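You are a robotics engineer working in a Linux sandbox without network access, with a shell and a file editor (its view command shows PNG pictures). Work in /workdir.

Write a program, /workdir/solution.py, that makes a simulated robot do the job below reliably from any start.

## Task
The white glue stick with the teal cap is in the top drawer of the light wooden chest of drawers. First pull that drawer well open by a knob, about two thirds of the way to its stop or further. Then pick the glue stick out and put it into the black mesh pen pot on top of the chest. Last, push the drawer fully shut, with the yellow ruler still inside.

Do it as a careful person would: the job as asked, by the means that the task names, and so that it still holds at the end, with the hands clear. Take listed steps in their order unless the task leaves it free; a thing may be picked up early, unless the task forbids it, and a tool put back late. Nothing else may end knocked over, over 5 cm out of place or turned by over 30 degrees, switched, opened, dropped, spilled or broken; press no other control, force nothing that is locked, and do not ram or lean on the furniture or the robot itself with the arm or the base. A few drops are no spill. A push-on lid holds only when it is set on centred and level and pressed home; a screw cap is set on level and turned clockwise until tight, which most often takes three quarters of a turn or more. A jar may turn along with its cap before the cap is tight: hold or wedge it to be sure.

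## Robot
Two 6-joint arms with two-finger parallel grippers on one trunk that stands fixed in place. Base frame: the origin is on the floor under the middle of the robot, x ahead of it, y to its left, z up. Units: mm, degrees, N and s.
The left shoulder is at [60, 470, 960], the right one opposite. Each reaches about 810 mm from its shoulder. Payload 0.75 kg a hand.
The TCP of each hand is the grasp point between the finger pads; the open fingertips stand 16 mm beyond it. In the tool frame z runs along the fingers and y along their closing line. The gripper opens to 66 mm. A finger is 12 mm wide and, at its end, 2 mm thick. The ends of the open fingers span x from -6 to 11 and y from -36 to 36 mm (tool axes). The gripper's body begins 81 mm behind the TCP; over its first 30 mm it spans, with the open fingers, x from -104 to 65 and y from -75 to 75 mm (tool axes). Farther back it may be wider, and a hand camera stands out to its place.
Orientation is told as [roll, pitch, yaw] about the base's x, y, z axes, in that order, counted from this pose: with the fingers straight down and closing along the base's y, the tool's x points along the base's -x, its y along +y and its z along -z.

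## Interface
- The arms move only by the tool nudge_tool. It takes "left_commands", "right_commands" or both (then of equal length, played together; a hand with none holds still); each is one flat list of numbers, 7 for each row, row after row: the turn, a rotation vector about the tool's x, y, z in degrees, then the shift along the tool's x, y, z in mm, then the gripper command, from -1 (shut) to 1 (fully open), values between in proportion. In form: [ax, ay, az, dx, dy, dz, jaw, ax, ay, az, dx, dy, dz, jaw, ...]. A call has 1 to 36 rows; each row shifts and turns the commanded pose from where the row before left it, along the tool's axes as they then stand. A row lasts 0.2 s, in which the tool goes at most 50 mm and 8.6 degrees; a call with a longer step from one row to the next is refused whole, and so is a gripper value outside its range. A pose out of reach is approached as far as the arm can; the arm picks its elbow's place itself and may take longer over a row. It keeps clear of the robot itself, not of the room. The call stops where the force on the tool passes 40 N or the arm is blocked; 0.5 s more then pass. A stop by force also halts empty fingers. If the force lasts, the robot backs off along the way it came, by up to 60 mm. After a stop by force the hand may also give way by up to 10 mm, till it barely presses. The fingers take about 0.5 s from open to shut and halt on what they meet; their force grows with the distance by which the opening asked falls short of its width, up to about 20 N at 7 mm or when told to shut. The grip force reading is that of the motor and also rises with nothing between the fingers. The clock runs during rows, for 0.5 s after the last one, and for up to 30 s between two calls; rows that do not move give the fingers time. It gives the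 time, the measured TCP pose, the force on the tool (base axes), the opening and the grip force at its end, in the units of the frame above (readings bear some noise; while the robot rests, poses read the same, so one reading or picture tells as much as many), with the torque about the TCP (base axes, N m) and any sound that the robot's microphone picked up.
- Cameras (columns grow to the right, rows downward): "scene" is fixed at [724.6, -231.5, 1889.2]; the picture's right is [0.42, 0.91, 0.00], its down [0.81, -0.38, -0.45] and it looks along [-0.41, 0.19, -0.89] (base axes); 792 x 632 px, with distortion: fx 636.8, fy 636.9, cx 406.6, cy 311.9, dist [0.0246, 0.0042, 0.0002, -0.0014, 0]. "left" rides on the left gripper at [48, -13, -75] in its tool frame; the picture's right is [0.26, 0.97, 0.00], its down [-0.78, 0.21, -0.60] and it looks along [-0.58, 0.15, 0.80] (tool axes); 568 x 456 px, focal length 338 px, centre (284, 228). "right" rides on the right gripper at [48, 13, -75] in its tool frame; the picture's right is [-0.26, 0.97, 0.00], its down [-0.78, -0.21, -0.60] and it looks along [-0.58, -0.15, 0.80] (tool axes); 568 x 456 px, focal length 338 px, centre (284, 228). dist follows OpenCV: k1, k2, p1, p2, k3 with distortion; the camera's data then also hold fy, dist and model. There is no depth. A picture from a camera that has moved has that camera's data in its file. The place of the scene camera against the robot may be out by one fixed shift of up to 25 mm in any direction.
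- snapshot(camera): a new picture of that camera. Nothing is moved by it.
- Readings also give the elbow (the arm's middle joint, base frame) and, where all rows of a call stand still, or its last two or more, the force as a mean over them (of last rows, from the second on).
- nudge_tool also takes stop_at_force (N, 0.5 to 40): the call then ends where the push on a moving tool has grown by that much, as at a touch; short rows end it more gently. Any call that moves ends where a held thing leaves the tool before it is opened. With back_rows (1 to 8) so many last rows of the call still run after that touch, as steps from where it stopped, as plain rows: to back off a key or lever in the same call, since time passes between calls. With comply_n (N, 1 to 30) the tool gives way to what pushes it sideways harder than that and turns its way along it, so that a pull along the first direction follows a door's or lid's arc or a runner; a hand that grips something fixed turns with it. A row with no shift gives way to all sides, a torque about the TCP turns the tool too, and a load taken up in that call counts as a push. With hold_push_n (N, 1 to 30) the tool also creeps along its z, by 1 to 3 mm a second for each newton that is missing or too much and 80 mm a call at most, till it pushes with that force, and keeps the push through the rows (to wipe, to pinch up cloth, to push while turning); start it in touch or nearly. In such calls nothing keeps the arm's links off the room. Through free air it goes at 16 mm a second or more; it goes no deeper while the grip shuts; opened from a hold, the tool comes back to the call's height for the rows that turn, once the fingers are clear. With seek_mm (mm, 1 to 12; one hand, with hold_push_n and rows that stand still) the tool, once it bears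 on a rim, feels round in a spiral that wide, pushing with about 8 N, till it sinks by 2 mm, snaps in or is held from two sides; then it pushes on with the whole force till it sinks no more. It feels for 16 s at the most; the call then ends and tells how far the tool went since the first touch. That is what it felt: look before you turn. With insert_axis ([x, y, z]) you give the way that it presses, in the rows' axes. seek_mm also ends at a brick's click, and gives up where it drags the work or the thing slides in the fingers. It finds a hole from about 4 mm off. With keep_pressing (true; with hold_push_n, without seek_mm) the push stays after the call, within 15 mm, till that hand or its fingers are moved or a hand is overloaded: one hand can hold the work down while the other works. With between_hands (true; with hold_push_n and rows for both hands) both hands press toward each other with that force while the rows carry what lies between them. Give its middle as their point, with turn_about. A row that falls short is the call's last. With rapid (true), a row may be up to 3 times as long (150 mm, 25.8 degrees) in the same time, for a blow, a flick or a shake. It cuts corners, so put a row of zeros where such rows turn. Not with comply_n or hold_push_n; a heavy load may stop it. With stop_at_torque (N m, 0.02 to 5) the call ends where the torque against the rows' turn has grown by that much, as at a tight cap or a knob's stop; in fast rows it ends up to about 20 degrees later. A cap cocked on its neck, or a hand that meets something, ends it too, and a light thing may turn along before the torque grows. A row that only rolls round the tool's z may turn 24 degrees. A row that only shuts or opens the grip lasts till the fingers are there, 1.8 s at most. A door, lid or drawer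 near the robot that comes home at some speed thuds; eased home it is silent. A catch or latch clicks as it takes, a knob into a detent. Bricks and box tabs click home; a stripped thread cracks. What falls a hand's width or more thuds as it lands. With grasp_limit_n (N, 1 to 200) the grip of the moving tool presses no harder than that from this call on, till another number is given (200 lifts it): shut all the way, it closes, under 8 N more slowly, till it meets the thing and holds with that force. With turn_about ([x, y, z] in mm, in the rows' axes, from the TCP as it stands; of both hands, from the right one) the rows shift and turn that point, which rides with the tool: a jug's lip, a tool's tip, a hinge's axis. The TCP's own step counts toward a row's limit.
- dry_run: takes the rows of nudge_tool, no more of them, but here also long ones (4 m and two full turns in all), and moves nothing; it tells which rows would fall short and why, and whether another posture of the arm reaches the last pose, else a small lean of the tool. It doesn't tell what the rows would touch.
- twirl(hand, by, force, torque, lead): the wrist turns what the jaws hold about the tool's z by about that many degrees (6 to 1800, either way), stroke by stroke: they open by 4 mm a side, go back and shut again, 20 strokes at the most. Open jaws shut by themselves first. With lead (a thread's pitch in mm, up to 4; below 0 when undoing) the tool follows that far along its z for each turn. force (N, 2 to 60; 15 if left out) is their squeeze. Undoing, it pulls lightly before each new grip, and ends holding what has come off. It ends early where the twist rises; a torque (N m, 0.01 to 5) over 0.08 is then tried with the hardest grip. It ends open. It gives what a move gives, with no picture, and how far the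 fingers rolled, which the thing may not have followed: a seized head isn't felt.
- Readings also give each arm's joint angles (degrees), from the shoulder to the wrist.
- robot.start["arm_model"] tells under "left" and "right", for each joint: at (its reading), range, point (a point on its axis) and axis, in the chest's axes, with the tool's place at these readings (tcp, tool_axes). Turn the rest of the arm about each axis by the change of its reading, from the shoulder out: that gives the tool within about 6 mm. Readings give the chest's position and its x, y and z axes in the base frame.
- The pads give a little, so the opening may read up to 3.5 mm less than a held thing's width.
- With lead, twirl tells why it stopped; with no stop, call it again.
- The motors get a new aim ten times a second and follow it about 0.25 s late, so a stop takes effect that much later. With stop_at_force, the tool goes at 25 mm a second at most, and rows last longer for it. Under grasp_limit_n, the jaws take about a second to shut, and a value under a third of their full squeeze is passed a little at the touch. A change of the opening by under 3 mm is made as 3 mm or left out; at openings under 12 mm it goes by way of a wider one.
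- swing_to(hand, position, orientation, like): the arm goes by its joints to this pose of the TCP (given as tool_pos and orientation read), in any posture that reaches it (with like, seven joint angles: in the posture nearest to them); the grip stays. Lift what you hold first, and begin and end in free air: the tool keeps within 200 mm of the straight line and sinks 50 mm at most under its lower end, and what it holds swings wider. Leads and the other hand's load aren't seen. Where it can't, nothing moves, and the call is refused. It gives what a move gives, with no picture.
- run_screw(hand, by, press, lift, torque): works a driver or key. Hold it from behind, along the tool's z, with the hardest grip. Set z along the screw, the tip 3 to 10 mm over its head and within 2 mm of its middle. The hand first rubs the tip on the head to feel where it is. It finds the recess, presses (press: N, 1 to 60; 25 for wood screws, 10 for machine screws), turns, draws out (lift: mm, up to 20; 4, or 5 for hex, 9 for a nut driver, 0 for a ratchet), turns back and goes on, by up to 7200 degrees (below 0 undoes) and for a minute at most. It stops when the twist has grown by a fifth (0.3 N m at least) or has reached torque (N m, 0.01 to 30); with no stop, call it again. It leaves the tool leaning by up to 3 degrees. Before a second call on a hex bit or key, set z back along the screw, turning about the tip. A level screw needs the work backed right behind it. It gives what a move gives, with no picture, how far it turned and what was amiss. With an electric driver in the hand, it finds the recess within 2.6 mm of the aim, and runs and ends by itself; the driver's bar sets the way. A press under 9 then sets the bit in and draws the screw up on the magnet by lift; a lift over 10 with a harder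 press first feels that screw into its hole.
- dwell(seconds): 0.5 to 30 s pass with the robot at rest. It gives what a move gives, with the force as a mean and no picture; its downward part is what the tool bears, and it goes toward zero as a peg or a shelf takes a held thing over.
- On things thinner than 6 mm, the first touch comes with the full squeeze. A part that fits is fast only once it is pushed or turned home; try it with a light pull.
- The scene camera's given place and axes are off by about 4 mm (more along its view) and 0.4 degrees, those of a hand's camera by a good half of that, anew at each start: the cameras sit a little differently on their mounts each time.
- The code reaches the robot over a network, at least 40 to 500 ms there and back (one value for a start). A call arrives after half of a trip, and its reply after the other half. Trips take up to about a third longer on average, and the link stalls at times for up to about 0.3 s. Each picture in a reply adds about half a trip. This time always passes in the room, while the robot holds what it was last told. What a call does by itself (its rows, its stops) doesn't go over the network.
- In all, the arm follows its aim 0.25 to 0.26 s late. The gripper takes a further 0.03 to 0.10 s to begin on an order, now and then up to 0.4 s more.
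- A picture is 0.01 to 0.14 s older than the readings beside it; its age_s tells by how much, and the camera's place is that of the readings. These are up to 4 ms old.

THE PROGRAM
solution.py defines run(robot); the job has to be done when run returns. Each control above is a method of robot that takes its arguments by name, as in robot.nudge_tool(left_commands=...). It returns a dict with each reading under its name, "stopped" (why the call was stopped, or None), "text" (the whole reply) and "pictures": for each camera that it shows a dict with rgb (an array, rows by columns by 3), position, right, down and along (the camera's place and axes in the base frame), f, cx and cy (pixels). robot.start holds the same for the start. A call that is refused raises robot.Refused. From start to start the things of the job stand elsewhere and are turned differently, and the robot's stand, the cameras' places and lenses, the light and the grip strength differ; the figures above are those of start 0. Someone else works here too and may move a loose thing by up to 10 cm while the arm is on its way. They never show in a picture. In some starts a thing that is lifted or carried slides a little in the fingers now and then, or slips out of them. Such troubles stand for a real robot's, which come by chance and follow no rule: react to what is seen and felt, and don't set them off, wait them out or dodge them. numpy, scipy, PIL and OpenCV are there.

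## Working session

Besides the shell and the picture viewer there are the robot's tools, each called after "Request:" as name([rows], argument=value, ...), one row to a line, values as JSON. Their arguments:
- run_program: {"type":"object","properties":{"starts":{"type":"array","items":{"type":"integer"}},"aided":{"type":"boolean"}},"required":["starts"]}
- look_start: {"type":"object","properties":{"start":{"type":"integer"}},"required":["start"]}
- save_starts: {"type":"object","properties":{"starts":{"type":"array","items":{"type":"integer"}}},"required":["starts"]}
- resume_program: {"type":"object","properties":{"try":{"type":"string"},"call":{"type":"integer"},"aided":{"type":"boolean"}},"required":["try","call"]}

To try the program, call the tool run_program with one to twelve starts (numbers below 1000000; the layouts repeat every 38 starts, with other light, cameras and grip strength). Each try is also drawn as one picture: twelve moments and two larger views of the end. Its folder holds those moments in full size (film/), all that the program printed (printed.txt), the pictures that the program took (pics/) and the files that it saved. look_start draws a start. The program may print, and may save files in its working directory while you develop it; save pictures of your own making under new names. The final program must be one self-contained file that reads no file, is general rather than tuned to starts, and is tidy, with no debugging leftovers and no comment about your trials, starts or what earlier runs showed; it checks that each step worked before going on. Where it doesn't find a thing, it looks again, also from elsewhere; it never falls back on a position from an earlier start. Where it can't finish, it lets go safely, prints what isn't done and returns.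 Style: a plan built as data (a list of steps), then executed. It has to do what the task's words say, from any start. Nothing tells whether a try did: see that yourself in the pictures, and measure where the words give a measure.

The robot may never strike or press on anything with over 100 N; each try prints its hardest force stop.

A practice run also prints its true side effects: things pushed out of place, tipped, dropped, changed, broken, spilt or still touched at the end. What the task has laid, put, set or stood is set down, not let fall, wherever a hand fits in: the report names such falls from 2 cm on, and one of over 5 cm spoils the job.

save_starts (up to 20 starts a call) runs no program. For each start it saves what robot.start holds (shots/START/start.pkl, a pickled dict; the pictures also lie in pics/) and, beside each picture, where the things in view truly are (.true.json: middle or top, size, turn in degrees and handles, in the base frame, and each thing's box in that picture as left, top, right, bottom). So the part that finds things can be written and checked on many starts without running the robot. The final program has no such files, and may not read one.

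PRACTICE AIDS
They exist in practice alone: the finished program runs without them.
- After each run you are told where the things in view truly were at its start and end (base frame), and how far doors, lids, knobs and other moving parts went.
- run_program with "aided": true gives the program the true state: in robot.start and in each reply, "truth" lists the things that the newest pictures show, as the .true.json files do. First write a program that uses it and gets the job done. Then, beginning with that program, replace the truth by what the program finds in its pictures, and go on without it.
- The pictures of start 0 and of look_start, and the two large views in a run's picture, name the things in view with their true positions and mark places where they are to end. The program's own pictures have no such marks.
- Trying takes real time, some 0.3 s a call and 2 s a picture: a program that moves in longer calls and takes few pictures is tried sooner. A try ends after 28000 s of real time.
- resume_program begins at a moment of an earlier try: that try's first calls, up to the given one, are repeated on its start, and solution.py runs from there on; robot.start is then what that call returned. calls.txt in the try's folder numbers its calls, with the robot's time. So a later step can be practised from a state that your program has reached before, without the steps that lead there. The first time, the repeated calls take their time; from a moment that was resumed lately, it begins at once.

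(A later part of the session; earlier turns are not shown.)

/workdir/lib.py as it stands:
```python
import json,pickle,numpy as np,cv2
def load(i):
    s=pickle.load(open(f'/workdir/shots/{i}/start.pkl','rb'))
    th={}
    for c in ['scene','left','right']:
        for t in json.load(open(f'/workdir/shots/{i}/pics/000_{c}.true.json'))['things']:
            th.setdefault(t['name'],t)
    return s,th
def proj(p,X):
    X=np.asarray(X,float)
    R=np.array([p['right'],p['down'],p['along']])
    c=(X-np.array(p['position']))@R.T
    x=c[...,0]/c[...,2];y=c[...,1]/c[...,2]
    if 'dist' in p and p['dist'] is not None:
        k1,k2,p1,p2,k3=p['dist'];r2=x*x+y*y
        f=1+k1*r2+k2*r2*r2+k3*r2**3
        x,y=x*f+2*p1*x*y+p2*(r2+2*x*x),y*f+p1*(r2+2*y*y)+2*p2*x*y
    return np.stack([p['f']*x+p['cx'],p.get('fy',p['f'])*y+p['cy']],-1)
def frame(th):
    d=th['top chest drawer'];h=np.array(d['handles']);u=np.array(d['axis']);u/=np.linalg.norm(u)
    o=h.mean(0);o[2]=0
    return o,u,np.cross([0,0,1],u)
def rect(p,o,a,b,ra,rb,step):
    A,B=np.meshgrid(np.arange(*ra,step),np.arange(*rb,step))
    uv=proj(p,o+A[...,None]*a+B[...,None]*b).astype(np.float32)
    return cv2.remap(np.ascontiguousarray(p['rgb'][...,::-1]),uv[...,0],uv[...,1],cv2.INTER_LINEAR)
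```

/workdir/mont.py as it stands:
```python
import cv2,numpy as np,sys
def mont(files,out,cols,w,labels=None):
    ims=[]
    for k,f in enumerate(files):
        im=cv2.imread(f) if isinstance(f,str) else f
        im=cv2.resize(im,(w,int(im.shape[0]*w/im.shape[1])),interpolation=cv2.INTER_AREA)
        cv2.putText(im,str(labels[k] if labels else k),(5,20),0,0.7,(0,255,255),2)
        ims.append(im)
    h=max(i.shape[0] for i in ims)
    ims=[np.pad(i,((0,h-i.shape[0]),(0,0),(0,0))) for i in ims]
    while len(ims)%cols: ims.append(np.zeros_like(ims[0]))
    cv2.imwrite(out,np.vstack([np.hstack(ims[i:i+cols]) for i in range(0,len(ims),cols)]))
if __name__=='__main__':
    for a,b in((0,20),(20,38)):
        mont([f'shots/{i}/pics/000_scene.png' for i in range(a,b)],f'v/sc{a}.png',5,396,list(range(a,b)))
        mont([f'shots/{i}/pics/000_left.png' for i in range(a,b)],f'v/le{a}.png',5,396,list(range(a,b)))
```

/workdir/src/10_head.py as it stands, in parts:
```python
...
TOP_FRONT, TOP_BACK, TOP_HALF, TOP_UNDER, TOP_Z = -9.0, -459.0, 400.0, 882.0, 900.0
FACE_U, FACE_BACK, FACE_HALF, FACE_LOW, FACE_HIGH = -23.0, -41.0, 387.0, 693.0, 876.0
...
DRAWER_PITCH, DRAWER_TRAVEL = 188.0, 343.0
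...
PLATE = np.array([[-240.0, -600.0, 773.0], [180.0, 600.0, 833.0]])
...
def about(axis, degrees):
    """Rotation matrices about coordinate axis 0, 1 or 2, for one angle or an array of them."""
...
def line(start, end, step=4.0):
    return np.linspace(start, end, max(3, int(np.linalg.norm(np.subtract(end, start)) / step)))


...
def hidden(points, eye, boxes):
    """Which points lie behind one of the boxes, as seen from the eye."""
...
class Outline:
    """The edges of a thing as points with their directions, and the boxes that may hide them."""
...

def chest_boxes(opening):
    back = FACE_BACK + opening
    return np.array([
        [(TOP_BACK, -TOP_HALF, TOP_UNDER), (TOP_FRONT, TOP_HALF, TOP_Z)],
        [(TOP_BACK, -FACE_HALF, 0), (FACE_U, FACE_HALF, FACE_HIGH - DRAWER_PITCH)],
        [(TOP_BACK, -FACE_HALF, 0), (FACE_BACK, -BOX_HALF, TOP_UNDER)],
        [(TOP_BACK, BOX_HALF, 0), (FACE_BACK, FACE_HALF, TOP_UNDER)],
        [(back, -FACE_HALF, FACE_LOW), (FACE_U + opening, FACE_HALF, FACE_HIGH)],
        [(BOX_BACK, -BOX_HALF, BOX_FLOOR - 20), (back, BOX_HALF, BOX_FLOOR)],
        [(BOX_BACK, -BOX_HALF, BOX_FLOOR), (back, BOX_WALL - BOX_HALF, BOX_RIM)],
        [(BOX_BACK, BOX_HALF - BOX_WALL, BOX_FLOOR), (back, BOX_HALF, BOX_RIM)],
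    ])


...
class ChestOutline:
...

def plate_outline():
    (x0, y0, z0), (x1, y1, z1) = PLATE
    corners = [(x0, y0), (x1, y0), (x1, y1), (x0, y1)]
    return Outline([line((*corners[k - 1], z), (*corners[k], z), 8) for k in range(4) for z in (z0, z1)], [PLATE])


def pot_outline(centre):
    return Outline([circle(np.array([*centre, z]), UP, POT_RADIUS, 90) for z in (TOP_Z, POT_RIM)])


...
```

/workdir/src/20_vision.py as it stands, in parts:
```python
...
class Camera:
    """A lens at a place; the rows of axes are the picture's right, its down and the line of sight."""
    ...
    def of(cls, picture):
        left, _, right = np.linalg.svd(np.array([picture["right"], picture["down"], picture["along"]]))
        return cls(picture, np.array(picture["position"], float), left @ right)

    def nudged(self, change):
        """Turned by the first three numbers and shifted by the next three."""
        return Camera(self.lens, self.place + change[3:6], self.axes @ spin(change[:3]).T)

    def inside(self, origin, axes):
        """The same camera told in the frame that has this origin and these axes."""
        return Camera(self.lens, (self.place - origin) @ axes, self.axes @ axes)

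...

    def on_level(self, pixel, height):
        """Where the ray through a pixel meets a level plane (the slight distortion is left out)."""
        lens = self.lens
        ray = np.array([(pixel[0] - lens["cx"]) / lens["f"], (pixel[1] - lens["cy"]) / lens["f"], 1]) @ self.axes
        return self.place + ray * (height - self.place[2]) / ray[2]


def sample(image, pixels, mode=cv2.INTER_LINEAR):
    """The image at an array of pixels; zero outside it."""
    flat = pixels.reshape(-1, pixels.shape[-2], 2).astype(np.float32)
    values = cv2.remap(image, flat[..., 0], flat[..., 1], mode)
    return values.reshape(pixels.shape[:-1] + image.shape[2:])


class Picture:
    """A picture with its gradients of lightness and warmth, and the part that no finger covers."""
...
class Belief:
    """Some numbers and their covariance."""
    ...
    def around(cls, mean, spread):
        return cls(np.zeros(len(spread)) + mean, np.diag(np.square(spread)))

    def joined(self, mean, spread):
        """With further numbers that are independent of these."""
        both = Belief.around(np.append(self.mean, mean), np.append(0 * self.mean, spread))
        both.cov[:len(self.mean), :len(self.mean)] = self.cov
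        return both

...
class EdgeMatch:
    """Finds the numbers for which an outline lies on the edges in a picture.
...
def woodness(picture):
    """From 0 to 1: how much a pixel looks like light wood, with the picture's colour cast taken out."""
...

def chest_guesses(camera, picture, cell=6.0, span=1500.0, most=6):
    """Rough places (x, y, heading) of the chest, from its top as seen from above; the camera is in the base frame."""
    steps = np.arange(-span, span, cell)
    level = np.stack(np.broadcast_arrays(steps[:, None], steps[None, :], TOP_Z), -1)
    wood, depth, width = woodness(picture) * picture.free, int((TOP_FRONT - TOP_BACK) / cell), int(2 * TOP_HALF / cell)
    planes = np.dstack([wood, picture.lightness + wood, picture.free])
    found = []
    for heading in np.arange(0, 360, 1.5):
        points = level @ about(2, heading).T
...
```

```bash
cd /workdir; cat > t10.py <<'EOF'
import sys,time
from lib import load,frame
exec(open('src/10_head.py').read()+open('src/20_vision.py').read())
np.set_printoptions(suppress=True,linewidth=200,precision=1)
ch=ChestOutline(0);pl=plate_outline()
A=[];H=0;g=0
for i in range(38):
    s,th=load(i);o,u,v=frame(th);p=s['pictures']['scene']
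    cam=Camera.of(p);pic=Picture(p['rgb']);Rm=np.column_stack([u,v,[0,0,1]])
    m=EdgeMatch(pic,lambda x:(cam.nudged(x).inside(o,Rm),ch),Belief.around(0,[.3]*3+[11]*3))
    def model(x):
        O=Outline.__new__(Outline);P=pl.points.copy()
        P[:,0]=np.interp(P[:,0],PLATE[:,0],PLATE[:,0]+x[6:8]);P[:,1]*=1+x[8]/600;P[:,2]=np.interp(P[:,2],PLATE[:,2],PLATE[:,2]+x[9:11])
        O.points=P;O.tangents=pl.tangents;O.boxes=np.array([[P.min(0),P.max(0)]]);return cam.nudged(x),O
    pr=m.belief.joined([0,-5,0,0,0],[8]*5)
    b=EdgeMatch(pic,model,pr)
    I=np.linalg.inv(b.belief.cov[6:,6:]);P0=np.eye(5)/64
    H=H+I-P0;g=g+I@b.belief.mean[6:]-P0@pr.mean[6:]
    print(i,round(m.score),m.belief.mean,round(b.score),b.belief.mean[6:],np.sqrt(np.diag(b.belief.cov))[6:])
print(np.linalg.solve(H,g),np.sqrt(np.diag(np.linalg.inv(H))))
s,th=load(0);print(Camera.of(s['pictures']['scene']).on_level((320,148),833))
EOF
python3 t10.py
```

```text
0 55 [ 0.1  0.  -0.  -8.5 -0.6  1.8] 120 [-1.9 -6.4 -2.  -1.2  1.3] [5.  2.6 4.1 5.  4.5]
1 73 [ -0.2  -0.   -0.1  -6.2 -10.4   2. ] 53 [-2.3 -5.5  0.6  0.9  0.6] [3.7 1.4 4.5 6.8 6. ]
2 57 [-0.  -0.  -0.   2.3 -0.3  2. ] 65 [-1.3 -6.4  0.   0.1  0.8] [4.5 1.5 8.  6.5 6. ]
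3 48 [-0.  -0.  -0.1  3.3 -4.1  8.8] 136 [-16.1  11.7  10.   31.3 -22. ] [4.6 2.6 2.7 5.2 5. ]
4 66 [-0.3  0.5  0.  -8.  -0.5  3.9] 70 [  0.2   3.6   0.3  26.  -30.6] [7.4 3.1 5.9 5.3 5.3]
5 74 [ 0.1  0.1  0.1 -7.7  7.5  3.7] 89 [-3.1 -5.8 -0.9  0.4  1.9] [4.7 2.4 5.3 5.5 5.2]
6 57 [ 0.1 -0.1 -0.1  4.3  4.1  3.9] 91 [ 0.8 -5.7 -2.2 -2.   0.3] [4.8 2.6 3.8 5.5 4.9]
7 41 [-0.1 -0.   0.1  4.1 -3.5 -1. ] 73 [-12.4  10.2   0.4  29.1 -25.4] [5.6 2.5 5.7 5.5 5.4]
8 113 [ 0.   0.  -0.   3.4  7.7  0.9] 3 [  0.   12.5  -0.    6.7 -11.1] [8.  2.5 8.  6.7 6.6]
9 63 [-0.  -0.1  0.1  2.  -4.9 -2.2] 112 [-1.2 -5.9  0.2 -0.3  2.1] [4.8 2.4 3.7 5.1 4.5]
10 85 [-0.1 -0.   0.   3.7 -5.4 -2.9] 90 [-1.3 -5.5 -0.5  0.1  1.2] [5.1 2.8 5.5 5.2 5. ]
11 68 [  0.1   0.2  -0.1 -12.7   5.6   7.4] 104 [-0.8 -6.   0.9 -0.5  3.3] [4.7 2.5 3.3 5.7 5.1]
12 46 [ 0.   0.  -0.1 -7.3 -4.8  0.3] 101 [-0.8 -5.3 -0.3 -0.8  1.7] [4.7 2.5 3.6 5.3 4.7]
13 112 [ 0.1  0.  -0.1 -0.7 10.4  9.5] 76 [-3.2 -6.5  5.7  2.3  3.8] [4.5 2.3 4.2 5.9 5.2]
14 48 [ 0.2 -0.  -0.  -6.2  4.   3.7] 89 [-2.  -5.6  3.6 -0.1  0.8] [4.9 2.6 4.2 5.5 4.8]
15 114 [ 0.2  0.1  0.1 -6.2 11.   0.6] 80 [-4.  -6.2  4.2  2.3  4. ] [4.7 2.6 3.9 5.4 4.8]
16 40 [ 0.   0.2 -0.2  5.9 15.3  4.3] 64 [ 4.9  8.7 -3.  -5.4 -3.9] [4.5 2.  5.4 5.7 5.4]
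17 57 [ 0.1 -0.1 -0.2 -8.3 -5.  -0.8] 65 [-1.2 -4.8  0.8 -0.8  2.5] [4.9 2.4 4.6 5.3 4.8]
18 53 [-0.   0.1 -0.  -4.6  0.3  1.6] 98 [ 0.8 -5.3 -0.1 -2.   0.5] [5.  2.8 4.  5.7 5.1]
19 95 [-0.2 -0.   0.   6.3 -5.5  2.1] 72 [-5.6 -7.3  4.6  1.9  6.1] [4.6 2.5 4.  5.6 4.9]
20 84 [ -0.    0.1  -0.   -6.1 -10.6  -4.3] 40 [ 0.  -4.6 -0.  -1.1  1.1] [8.  2.8 8.  6.3 6.1]
21 125 [ -0.    0.3   0.  -15.4  -0.2   4.3] 112 [-2.1 -5.8  0.   0.2  1.7] [4.4 2.1 5.3 5.5 5.2]
22 32 [-0.1 -0.   0.   1.6 -2.5 -1.4] 129 [-1.7 -5.5 -1.5 -0.5  1.6] [4.8 2.8 5.1 5.2 5. ]
23 46 [ 0.  -0.1  0.  -0.1 -2.8 -2.5] 108 [ -9.7  11.7   9.5  29.2 -22.5] [4.9 2.4 4.  5.3 5. ]
24 71 [-0.   0.2  0.1 -7.2  3.7  5.3] 129 [-4.6 -6.6 -0.2  2.1  3.9] [5.  2.7 3.5 4.9 4.4]
25 86 [-0.2 -0.2  0.1 11.9 -8.  10.8] 73 [-3.8 -6.8  1.9  1.8  3.8] [4.5 2.4 3.3 5.9 5.1]
26 46 [  0.1   0.2  -0.1 -11.    0.8   4.8] 89 [-1.4 -5.6  0.8 -0.3  0.2] [4.9 2.7 4.1 5.5 4.9]
27 91 [-0.   0.  -0.3 -5.3 -4.6 10. ] 77 [-6.3 -6.8  4.5  3.   5.1] [4.6 2.3 4.  5.5 4.9]
28 77 [ -0.2   0.1  -0.3  -9.2 -11.8   4.7] 51 [-1.4 -5.5  1.   0.   0.8] [3.  1.9 3.7 8.  7.3]
29 104 [  0.    0.2  -0.2 -14.6  -1.9   4. ] 57 [-2.4 -5.4 -0.7 -0.6  1.5] [3.8 1.5 5.1 6.5 5.8]
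30 61 [ 0.1 -0.  -0.1 -0.5  3.9  0.8] 107 [-1.4 -6.2  0.7 -0.5  0.8] [4.7 2.3 3.7 5.3 4.8]
31 75 [ 0.2  0.1  0.1 -4.9 13.6  1.2] 68 [ -0.    0.2  -2.7  26.  -28.9] [8.  2.9 4.7 5.6 5.6]
32 86 [  0.1   0.2  -0.2 -11.    7.5   4. ] 70 [ 0.3 -5.3  1.  -0.3  1.3] [4.7 2.6 3.6 6.  5.3]
33 52 [ 0.  -0.  -0.   3.   3.1  4. ] 87 [-2.5 -6.1 -1.1  1.   3.6] [4.7 2.5 4.  5.4 4.7]
34 44 [ 0.1  0.2 -0.1 -9.3  4.9  4.5] 72 [ -0.    7.    4.8  26.  -28.4] [8.  2.5 5.6 5.7 5.6]
35 110 [-0.2  0.1 -0.1  7.3  2.7  8.5] 69 [-15.5   5.2  -0.1  29.  -21.9] [4.7 2.1 7.8 5.6 5.3]
36 76 [-0.1 -0.1 -0.1  7.  -2.4 -2.2] 89 [-1.4 -5.5 -0.4  0.6  0.4] [4.5 2.3 4.9 5.6 5.4]
37 51 [ 0.1  0.1 -0.  -2.4  8.6  4. ] 127 [-0.6 -5.   0.8  0.1  1.6] [5.1 2.7 3.6 5.1 4.7]
[-4.6 -0.8  2.6 12.5 -2.6] [1.5 0.7 1.1 2.  1.9]
[-193.5   -7.9  833. ]
```

```bash
cd /workdir; sed -i 's/^PLATE = .*/PLATE = np.array([[-242.0, -600.0, 773.0], [174.0, 600.0, 835.0]])/' src/10_head.py; python3 tv1.py 2>&1 | cut -c1-200
```

```text
0 plate 119 [ 0.1  0.   0.  -7.4  2.   1.4] guess [-9.7  1.5  0. ] [56, 37, -3] err [0.3 2.7 0.1] 3.9 1.1
1 plate 52 [-0.   0.1 -0.  -5.1 -0.4  0.8] guess [-5.5  8.4  0. ] [72, 13, 23] err [-0.5  9.8  0.1] 3.8 1.1
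2 plate 65 [ 0.  -0.   0.3  4.2  0.   5.1] guess [-5.5  2.6  0. ] [56, 36, -14] err [0.3 2.5 0.1] 3.6 1.1
3 plate 132 [-0.1  0.1 -0.1  3.4 -1.8  3.8] guess [-2.8  2.6  0. ] [46, 27, 1] err [-1.1 -0.4  0.1] 3.7 1.1
4 plate 68 [ 0.1  0.2  0.2 -9.6 -1.6  5.2] guess [-2.8  5.8  0. ] [64, 29, -9] err [1.4 6.6 0.2] 3.7 1.1
5 plate 87 [ 0.1  0.1  0.1 -8.7  4.7 -0.3] guess [-7.  -6.9  0. ] [78, 38, -5] err [-0.7 -4.5  0. ] 3.5 1.0
6 plate 90 [0.1 0.  0.1 8.4 2.7 9. ] guess [-7.   1.6  0. ] [56, 35, 1] err [-0.3  2.5  0.1] 3.5 1.1
7 plate 63 [ 0.1 -0.   0.2  3.6  0.   2.6] guess [ -4.3 587.  -90. ] [34, 42, 1] err [-1.4  6.1  0. ] 3.7 1.0
8 plate 33 [ 0.   0.1  0.1 -7.  -0.   1.8] guess [ -4.4 -18.6   0. ] [115, 28, -12] err [ -0.8 -18.3   0.1] 3.8 1.2
9 plate 112 [-0.  -0.   0.3  4.2 -4.  -4. ] guess [-8.6 -0.   0. ] [63, 34, -1] err [-0.4  1.   0.1] 3.9 1.1
10 plate 91 [-0.1 -0.1  0.   3.5 -4.9 -0.3] guess [-7.   4.2  0. ] [86, 32, 0] err [-0.4  2.5  0. ] 3.9 1.1
11 plate 103 [  0.2   0.3   0.1 -12.5   7.    2.9] guess [-1.2  1.5  0. ] [69, 26, 0] err [-0.   2.9  0.2] 4.0 1.1
12 plate 101 [-0.   0.1  0.1 -5.6 -3.5  1.2] guess [-9.7 -1.6  0. ] [45, 21, 16] err [-0.5  1.1  0.3] 3.8 1.1
13 plate 80 [ 0.2  0.  -0.2 -1.6 12.9  2.1] guess [-9.7 -1.6  0. ] [109, 25, -4] err [-0.6  2.8  0.1] 3.5 1.1
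14 plate 85 [ 0.2 -0.   0.  -7.1  4.9 -2.8] guess [-7.  -4.3  0. ] [50, 36, 5] err [-0.  -2.2  0.1] 3.4 1.0
15 plate 78 [ 0.3  0.   0.1 -8.1 10.4 -5. ] guess [-4.3 -1.6  0. ] [115, 31, -8] err [ 0.4  2.3 -0. ] 3.3 1.0
16 plate 65 [ -0.1   0.2  -0.2 -13.3   1.1   1. ] guess [-8.6 -0.   0. ] [54, 25, -2] err [-17.3 -12.8   0.1] 3.2 1.0
17 plate 64 [-0.1  0.  -0.2 -9.5  1.4 -4.4] guess [ -1.4 573.3 -91.5] [49, 54, 8] err [-2.4 -1.2 -0.1] 3.2 1.0
18 plate 95 [-0.   0.2 -0.  -4.4  3.2  3.3] guess [-8.6  2.6  0. ] [53, 35, 1] err [-1.3  3.7 -0. ] 3.2 0.9
19 plate 74 [-0.  -0.2  0.1  2.5 -5.  -7.5] guess [-2.8 -0.   0. ] [91, 28, -1] err [0.7 4.8 0.1] 3.2 1.0
20 plate 40 [-0.   0.1 -0.1 -6.1 -0.   1.4] guess [-5.4  8.4  0. ] [84, 68, -10] err [-1.4  9.7 -0.1] 3.2 1.1
21 plate 110 [ -0.    0.2  -0.  -16.5   0.5   3.3] guess [-5.5  2.6  0. ] [126, 36, -7] err [-0.1  0.4 -0. ] 3.3 1.0
22 plate 129 [-0.1 -0.   0.   1.  -3.  -0.9] guess [ -4.4 572.7 -90. ] [22, 32, -2] err [-1.2 -2.2 -0.1] 3.5 1.0
23 plate 108 [ 0.1 -0.   0.4  4.2 -7.5  5.7] guess [-59.5 -53.6   0. ] [27, 20, 5] err [-59.6 -52.2  -1.2] 3.5 1.1
24 plate 128 [  0.1   0.    0.1 -10.4   0.4   3.8] guess [-5.4 -5.8  0. ] [69, 33, -2] err [ 0.9 -2.4  0. ] 3.7 1.1
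25 plate 73 [-0.2 -0.2  0.  11.2 -7.3  1.6] guess [-2.8 -0.   0. ] [107, 20, -3] err [-0.5  0.9 -0. ] 3.8 1.1
26 plate 90 [  0.1   0.2  -0.1 -11.2   4.6   3.6] guess [-5.4  2.6  0. ] [52, 33, 0] err [-0.2  3.2  0.2] 3.8 1.1
27 plate 76 [-0.1  0.  -0.2 -8.7 -1.1 -4.4] guess [-5.4 -2.7  0. ] [91, 34, -3] err [ 0.3 -2.   0.2] 3.7 1.1
28 plate 49 [-0.2  0.2 -0.1 -9.  -9.8  6.7] guess [-2.  4.  0.] [79, 8, 10] err [0.7 2.9 0.2] 3.9 1.3
29 plate 54 [ -0.    0.2  -0.2 -15.6   1.5   1.3] guess [-11.3  -2.7   0. ] [103, 32, -19] err [-0.7  0.4  0.1] 3.8 1.2
30 plate 106 [ 0.1  0.  -0.1 -0.1  8.1 -4.4] guess [-5.4 -2.7  0. ] [62, 38, -2] err [-0.1  1.   0. ] 3.9 1.3
31 plate 47 [ 0.   0.1  0.1 -4.2 -0.   1.5] guess [ -4.3 -15.5   0. ] [78, 48, -1] err [  1.4 -16.3   0.1] 4.3 1.2
32 plate 69 [  0.2   0.3  -0.2 -10.3  10.3   4.3] guess [-5.4 -0.   0. ] [88, 32, -2] err [-0.8  2.4  0.1] 3.9 1.1
33 plate 86 [ 0.1 -0.1  0.1  3.2  1.   1.6] guess [-7.  -4.3  0. ] [49, 40, 0] err [-1.  -2.4 -0.1] 4.0 1.2
34 plate 71 [ -0.    0.2  -0.2 -12.    1.7   3.7] guess [-8.6 -8.5  0. ] [43, 26, 10] err [-2.6 -7.9  0.1] 4.7 1.5
35 plate 63 [-0.   0.  -0.1  4.9 -0.1  6.6] guess [-7.   1.6  0. ] [109, 35, 3] err [0.  1.9 0.1] 4.9 1.4
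36 plate 88 [-0.1 -0.1 -0.1  6.8 -1.6 -0.1] guess [-8.6  2.6  0. ] [75, 29, 1] err [-0.7  1.6  0.1] 4.6 1.2
37 plate 128 [ 0.   0.2 -0.1 -1.3  7.5  5.7] guess [ -5.4 574.3 -90. ] [24, 52, 0] err [-1.  -2.4 -0.1] 4.3 1.2
```

```bash
cd /workdir; python3 -c "
from mont import mont
L=[23,16,7,17,22,20]
mont([f'shots/{i}/pics/000_scene.png' for i in L]+[f'shots/{i}/pics/000_left.png' for i in L],'v/a.png',3,600,L+L)"
```

```text
(no output)
```

View /workdir/v/a.png

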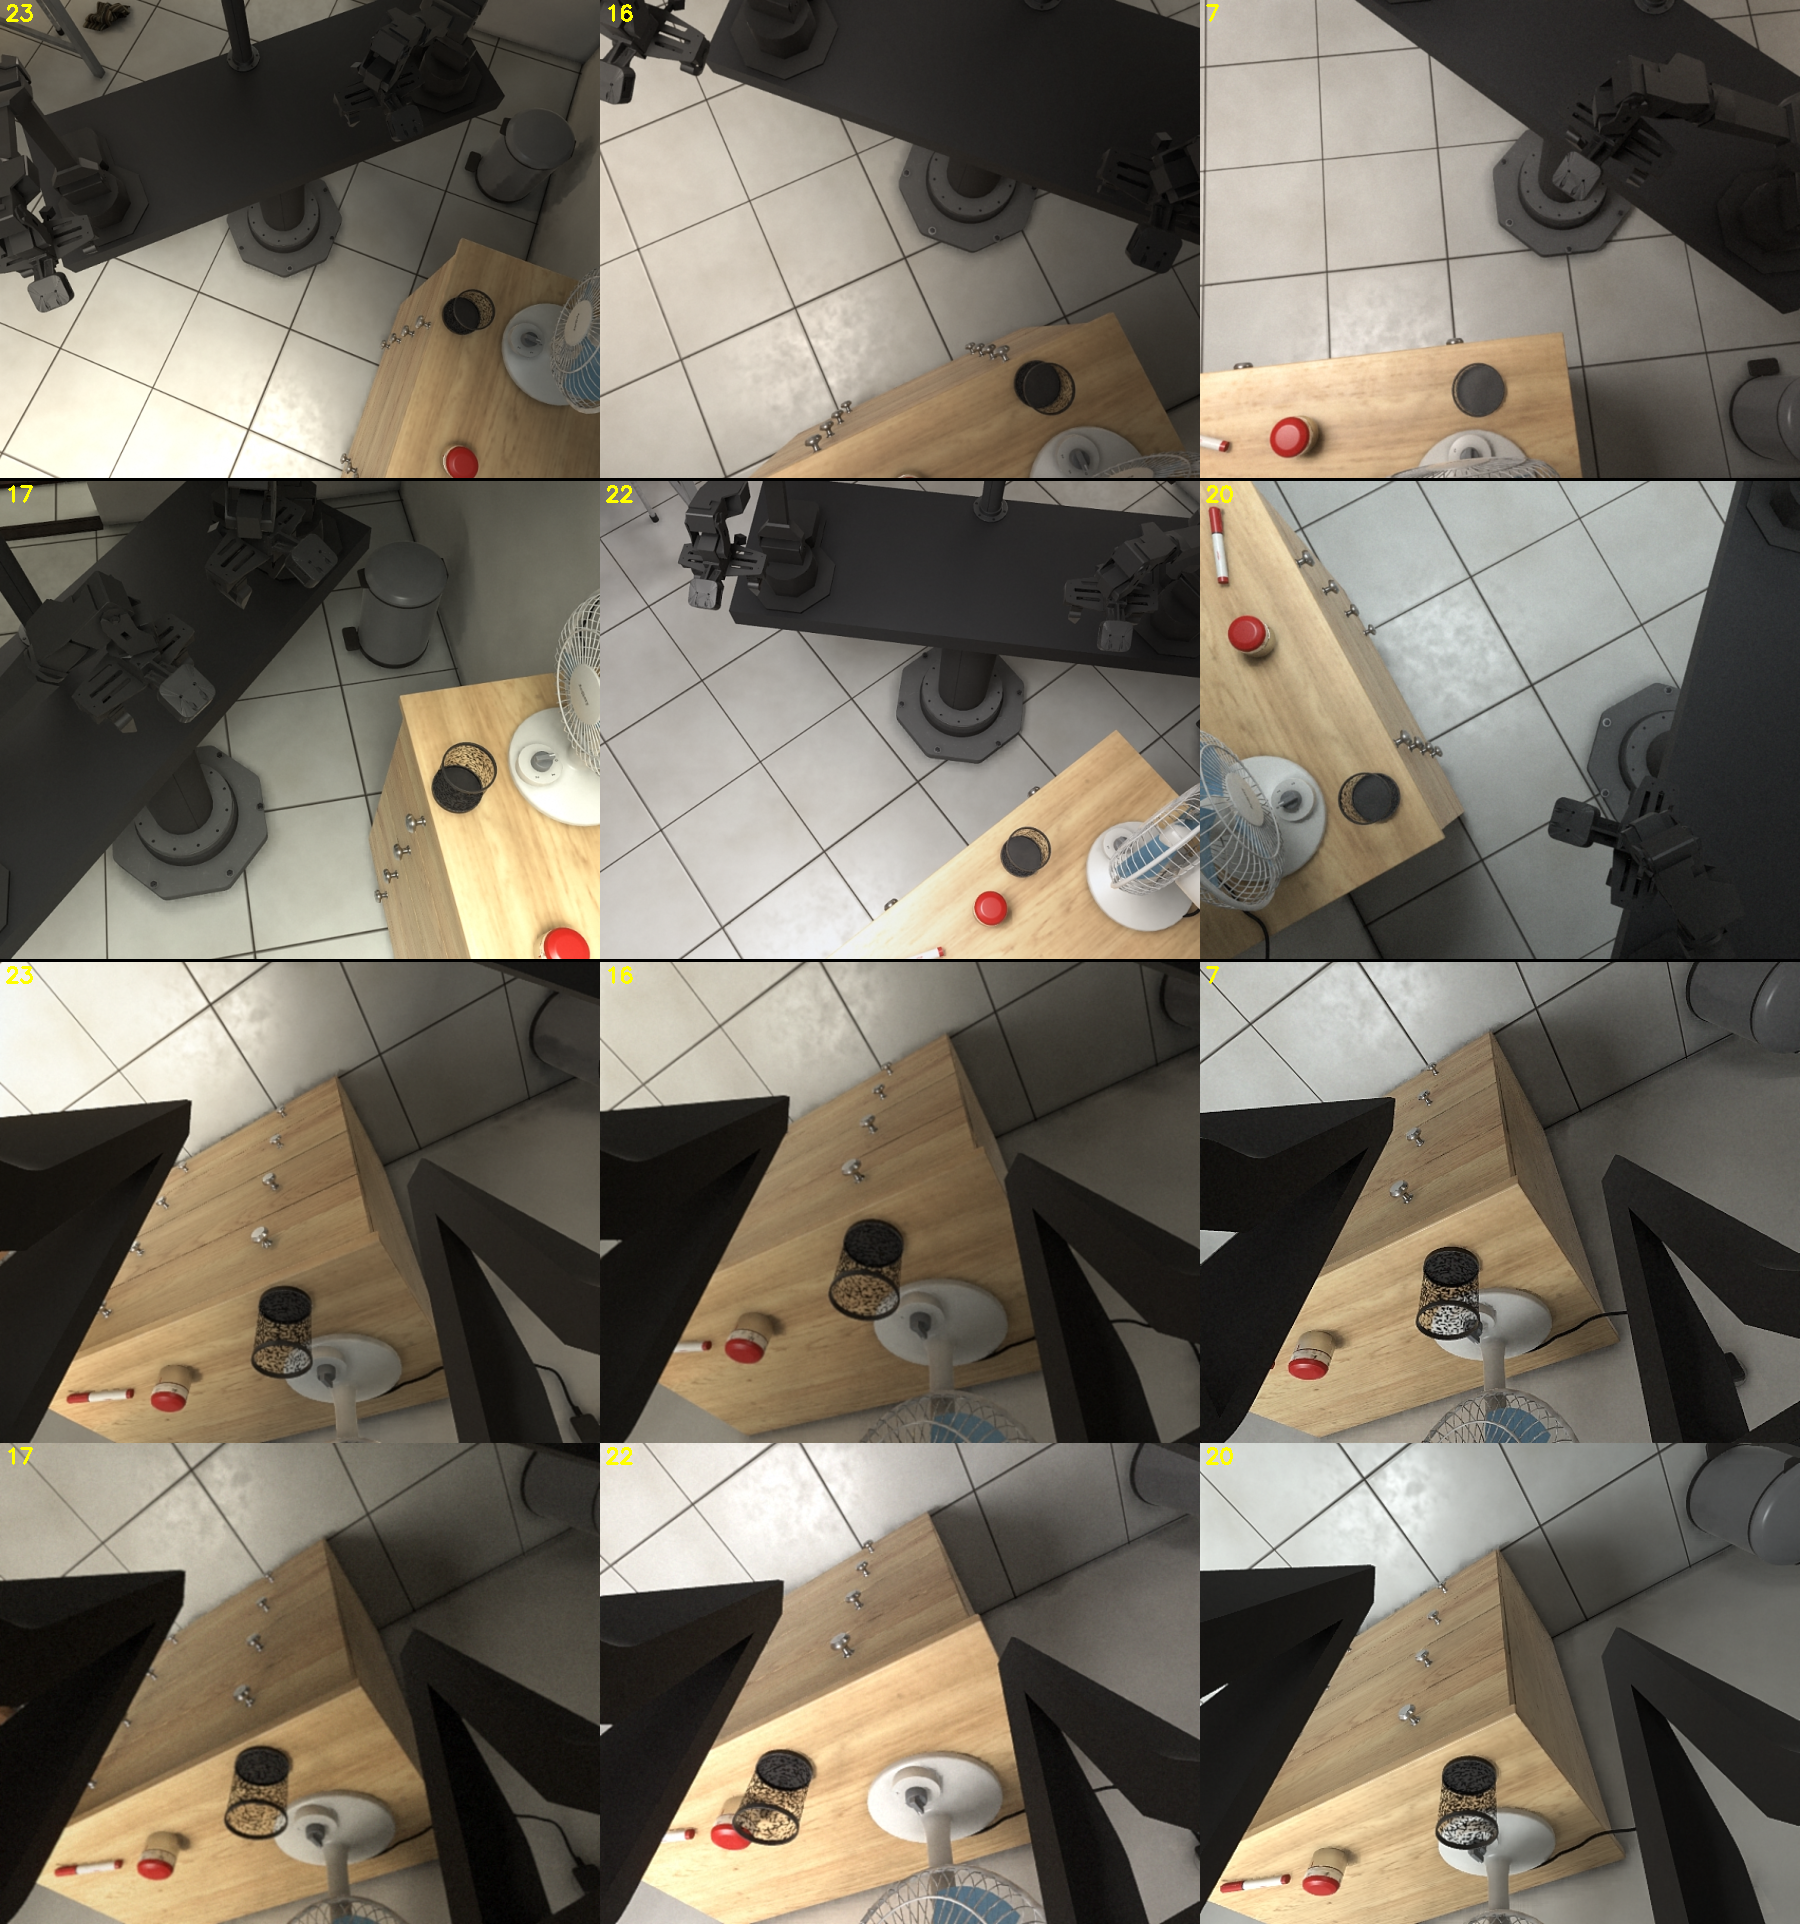

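```bash
cd /workdir; python3 - <<'EOF'
import re
h=open('src/10_head.py').read()
old=h[h.index('def plate_outline():'):h.index('def pot_outline')]
new='''def plate_outline(eye):
    """The edges at which the robot's plate stands against the floor."""
    (x0, y0, z0), (x1, y1, z1) = PLATE
    corners = [(x0, y0), (x1, y0), (x1, y1), (x0, y1)]
    edges = [line((*corners[k - 1], z), (*corners[k], z), 8) for k in range(4) for z in (z0, z1)]
    return Outline([edge for edge in edges if hidden(2 * edge - eye, eye, PLATE[None]).mean() < 0.5])


'''
h=h.replace(old,new)
open('src/10_head.py','w').write(h)
v=open('src/20_vision.py').read()
old=v[v.index('    def on_level'):v.index('def sample')]
new='''    def rays(self, pixels):
        """The ways in which pixels look, each 1 mm deep (the slight distortion is left out)."""
        flat = (np.asarray(pixels) - (self.lens["cx"], self.lens["cy"])) / self.lens["f"]
        return flat @ self.axes[:2] + self.axes[2]

    def on_level(self, pixels, height):
        rays = self.rays(pixels)
        return self.place + rays * (height - self.place[2]) / rays[..., 2:]


'''
v=v.replace(old,new)
old=v[v.index('def chest_guesses'):]
new='''def chest_guesses(camera, picture, most=4):
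    """Rough places (x, y, heading) where the chest would cover the wood in a picture from the base frame."""
    height, width = picture.free.shape
    pixels = np.mgrid[5:width:14, 5:height:14].T
    worth = (sample(cv2.blur(woodness(picture), (9, 9)), pixels) - 0.3) * sample(picture.free, pixels)
    ends, worth = camera.place + 4000 * camera.rays(pixels.reshape(-1, 2)), worth.ravel()
    body = np.array([[(TOP_BACK, -TOP_HALF, FACE_LOW - 3 * DRAWER_PITCH), (TOP_FRONT, TOP_HALF, TOP_Z)]])

    def cover(place):
        origin, axes = chest_frame(place)
        facing_robot = origin @ axes[:, 0] < 0
        return facing_robot * worth[hidden((ends - origin) @ axes, (camera.place - origin) @ axes, body)].sum()

    random, found = np.random.default_rng(0), []
    for heading in range(90, 271, 30):
        places = np.array([(650.0, 0, heading)])
        for scale in (1, 0.3, 0.15, 0.08, 0.04, 0.02):
            tried = places[random.integers(len(places), size=200)] + scale * random.normal(0, (250, 450, 12), (200, 3))
            places = np.array(sorted([*places, *tried], key=cover, reverse=True)[:6])
        found.append(places[0])
    return sorted(found, key=cover, reverse=True)[:most]
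'''
v=v.replace(old,new)
open('src/20_vision.py','w').write(v)
h=open('src/10_head.py').read()
h=h.replace('''def chest_boxes(opening):''','''def chest_frame(place):
    """Origin and axes, in the base frame, of a chest that stands at (x, y, heading)."""
    return np.array([place[0], place[1], 0]), about(2, place[2])


def chest_boxes(opening):''')
open('src/10_head.py','w').write(h)
EOF
cat > tv1.py <<'EOF'
import sys,time
from lib import load,frame
exec(open('src/10_head.py').read()+open('src/20_vision.py').read())
np.set_printoptions(suppress=True,linewidth=200,precision=1)
for i in map(int,sys.argv[1:]) if len(sys.argv)>1 else range(38):
    s,th=load(i);o,u,v=frame(th);p=s['pictures']['scene'];t0=time.time()
    cam=Camera.of(p);pic=Picture(p['rgb']);pl=plate_outline(cam.place)
    m=EdgeMatch(pic,lambda x:(cam.nudged(x),pl),Belief.around(0,[.3]*3+[11]*3))
    G=chest_guesses(cam.nudged(m.belief.mean),pic);t1=time.time()
    ch=ChestOutline(0)
    M=[EdgeMatch(pic,lambda x:(cam.nudged(x).inside(*chest_frame(x[6:])),ch),m.belief.joined(g,[15,15,2]),3000) for g in G]
    b=max(M,key=lambda a:a.score);tr=np.array([o[0],o[1],np.degrees(np.arctan2(u[1],u[0]))%360])
    print(i,'plate',round(m.score),'guess',np.array(G[:2])-tr if 0 else G[0]-tr,G[1]-tr,[round(max(a.score,-99)) for a in M],'err',b.belief.mean[6:]-tr,round(t1-t0,1),round(time.time()-t1,1))
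EOF
(python3 tv1.py $(seq 0 18) > /tmp/a1 &  python3 tv1.py $(seq 19 37) > /tmp/a2; wait; cat /tmp/a1 /tmp/a2)
```

```text
0 plate 91 guess [83.5 66.3 12.5] [-19.  623.3 -81.8] [5, 17, 10, 5] err [-17.  595.  -89.2] 2.8 2.0
1 plate 38 guess [14.3 22.1  0.6] [16.1 18.1  0.8] [74, 75, 63, 4] err [ 0.4 14.8  0.2] 2.7 2.6
2 plate 43 guess [78.7 83.9  1.8] [75.6 87.4 -0.2] [28, 28, -4, -12] err [63.9 74.7  0. ] 2.7 2.6
3 plate 117 guess [-3.6  3.9 -0.3] [-6.6  4.  -0.9] [46, 46, 45, 2] err [-1.1 -0.6  0.1] 2.7 1.7
4 plate 55 guess [42.  34.   6.1] [37.6 36.9  5.8] [56, 55, 56, 24] err [ 4.6 14.5  0.4] 2.7 2.4
5 plate 74 guess [24.2 19.6  3. ] [21.8 16.5  2.7] [72, 72, 17, 36] err [ 0.5 -1.1  0.1] 2.7 2.1
6 plate 78 guess [16.5 13.7  0.2] [18.7 20.1  0.9] [56, 56, 4, 4] err [0.7 4.1 0.3] 2.7 2.1
7 plate 58 guess [29.7 24.5  6.2] [23.5 21.8  5.1] [35, 38, 2, 33] err [-0.4 12.   0.1] 2.7 2.2
8 plate 26 guess [ 0.2 -5.3 -0.2] [ 3.6 -5.5  0.3] [115, 115, 105, 14] err [ -0.3 -13.    0.1] 2.8 2.3
9 plate 94 guess [45.3 42.4  5. ] [46.4 46.8  5.5] [53, 14, 5, 38] err [0.9 2.8 0.3] 2.8 2.5
10 plate 72 guess [-4.6  6.1  0.3] [-2.6  5.2  0.7] [87, 86, 80, 31] err [-0.1  2.3  0. ] 2.8 1.9
11 plate 91 guess [7.3 6.5 1.6] [13.5  4.6  2.1] [69, 68, 64, 0] err [0.1 3.1 0.2] 2.9 2.0
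12 plate 88 guess [ 7.2 17.4  0.3] [10.1 17.9  0.6] [46, 46, 9, 4] err [0.4 2.1 0.4] 2.8 2.3
13 plate 67 guess [35.7 27.5  2.9] [32.3 27.5  2.8] [106, 107, 97, 0] err [0.7 4.6 0.2] 2.9 2.3
14 plate 79 guess [ 1.1 10.8 -1.2] [32.9  6.5  3.6] [51, 45, 35, 4] err [-0.1  1.1  0.2] 2.9 2.1
15 plate 67 guess [14.  10.2  0.8] [15.4  7.8  0.8] [115, 114, 113, 110] err [1.4 3.9 0. ] 2.8 2.0
16 plate 53 guess [10.8 15.   0.5] [23.2 18.   2.6] [49, 52, 9, 23] err [-16.9 -13.7   0.1] 2.8 2.4
17 plate 57 guess [ 3.3 12.3 -0.6] [  6.4 588.8 -89.9] [58, 52, 51, 51] err [-1.2  0.6  0.2] 2.7 1.7
18 plate 90 guess [76.7 70.8  9.1] [78.1 71.2  9.4] [3, 5, 4, 5] err [58.5 54.6 12. ] 2.7 2.1
19 plate 59 guess [ 7.2 10.   1.3] [7.  8.9 1.2] [91, 92, 87, 42] err [1.4 6.2 0.1] 2.8 2.0
20 plate 29 guess [20.9 38.5 -0. ] [19.4 38.3  0. ] [84, 84, 81, -4] err [ 0.1 23.  -0.1] 2.7 2.5
21 plate 92 guess [5.7 7.2 0.4] [4.7 6.6 0.1] [126, 126, 117, 36] err [ 0.3  0.3 -0. ] 2.8 2.0
22 plate 103 guess [  4.8 568.1 -89.1] [-40.2 565.2 -83.7] [22, 1, 22, 3] err [ 0.6 -0.4  0.3] 2.7 1.9
23 plate 96 guess [10.3  7.   0.8] [11.1  2.6  2. ] [45, 44, 43, 5] err [0.3 0.6 0.3] 2.7 2.0
24 plate 104 guess [37.  29.4  5.7] [38.5 29.7  5.8] [63, 63, 11, 26] err [ 2.2 -0.2  0.3] 2.7 2.2
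25 plate 64 guess [-6.8 -7.7 -0.4] [-7.9 -6.4 -1. ] [107, 107, 104, 101] err [-0.5  0.6 -0. ] 2.6 1.9
26 plate 80 guess [ 6.7  8.6 -0.2] [ 3.   6.2 -0.9] [54, 54, 8, -9] err [0.9 3.6 0.4] 2.7 2.1
27 plate 62 guess [10.  13.6  2.3] [13.2 12.   2.5] [89, 90, 78, 74] err [1.2 0.1 0.2] 2.9 2.3
28 plate 49 guess [ 10.9 -18.9   2.2] [ 10.4 -16.6   2. ] [77, 77, 77, -9] err [0.9 2.  0.2] 2.8 2.2
29 plate 29 guess [13.7 17.7  0.3] [13.  18.9  0.1] [104, 104, 97, 2] err [0.  3.6 0.2] 2.8 2.5
30 plate 95 guess [26.1 26.5  3.4] [23.6 29.8  3.4] [59, 58, 5, 33] err [1.4 2.7 0.3] 2.8 2.0
31 plate 43 guess [29.6 19.9 -0.1] [38.3 22.3  1.7] [75, 74, 47, 47] err [ 3.7 -2.4  0.1] 2.8 2.0
32 plate 63 guess [20.7 27.1  1.4] [13.4 31.9 -0.4] [87, 88, 82, 82] err [-0.1  4.5  0.1] 2.8 2.4
33 plate 75 guess [ 5.  3. -1.] [15.3  0.6  0.5] [52, 52, 45, 6] err [ 2.9 -2.   0.5] 2.8 2.2
34 plate 54 guess [ 7.1 16.4  0.8] [ 6.1 15.2  0.9] [45, 46, 8, 1] err [-0.7 -0.2  0.3] 2.8 2.3
35 plate 55 guess [11.3 12.5 -0.5] [12.  12.7 -0.4] [110, 109, 106, 102] err [0.6 2.1 0.1] 2.8 2.2
36 plate 73 guess [6.5 5.  1.7] [5.1 4.1 1.5] [76, 76, 29, 29] err [0.  1.9 0.1] 2.7 1.8
37 plate 111 guess [  2.5 582.3 -90.1] [  2.9 577.1 -90.2] [24, 24, 50, 51] err [-0.3 -1.9 -0. ] 2.7 1.7
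```

```bash
cd /workdir; cat > t11.py <<'EOF'
from lib import load,frame
from mont import mont
exec(open('src/10_head.py').read()+open('src/20_vision.py').read())
ims=[];L=[0,2,18,4,9,22,24,37]
for i in L:
    s,th=load(i);p=s['pictures']['scene'];pic=Picture(p['rgb'])
    red, green, blue = np.moveaxis(pic.colour + 8, -1, 0)
    y=np.log(green/blue)+np.log(red/blue);y-=np.percentile(y,30)
    ims+=[p['rgb'][...,::-1].copy(),cv2.cvtColor((woodness(pic)*255).astype(np.uint8),8),cv2.applyColorMap(np.clip(y*255,0,255).astype(np.uint8),cv2.COLORMAP_JET)]
mont(ims,'v/a.png',6,300,np.repeat(L,3).tolist())
EOF
python3 t11.py
```

```text
(no output)
```

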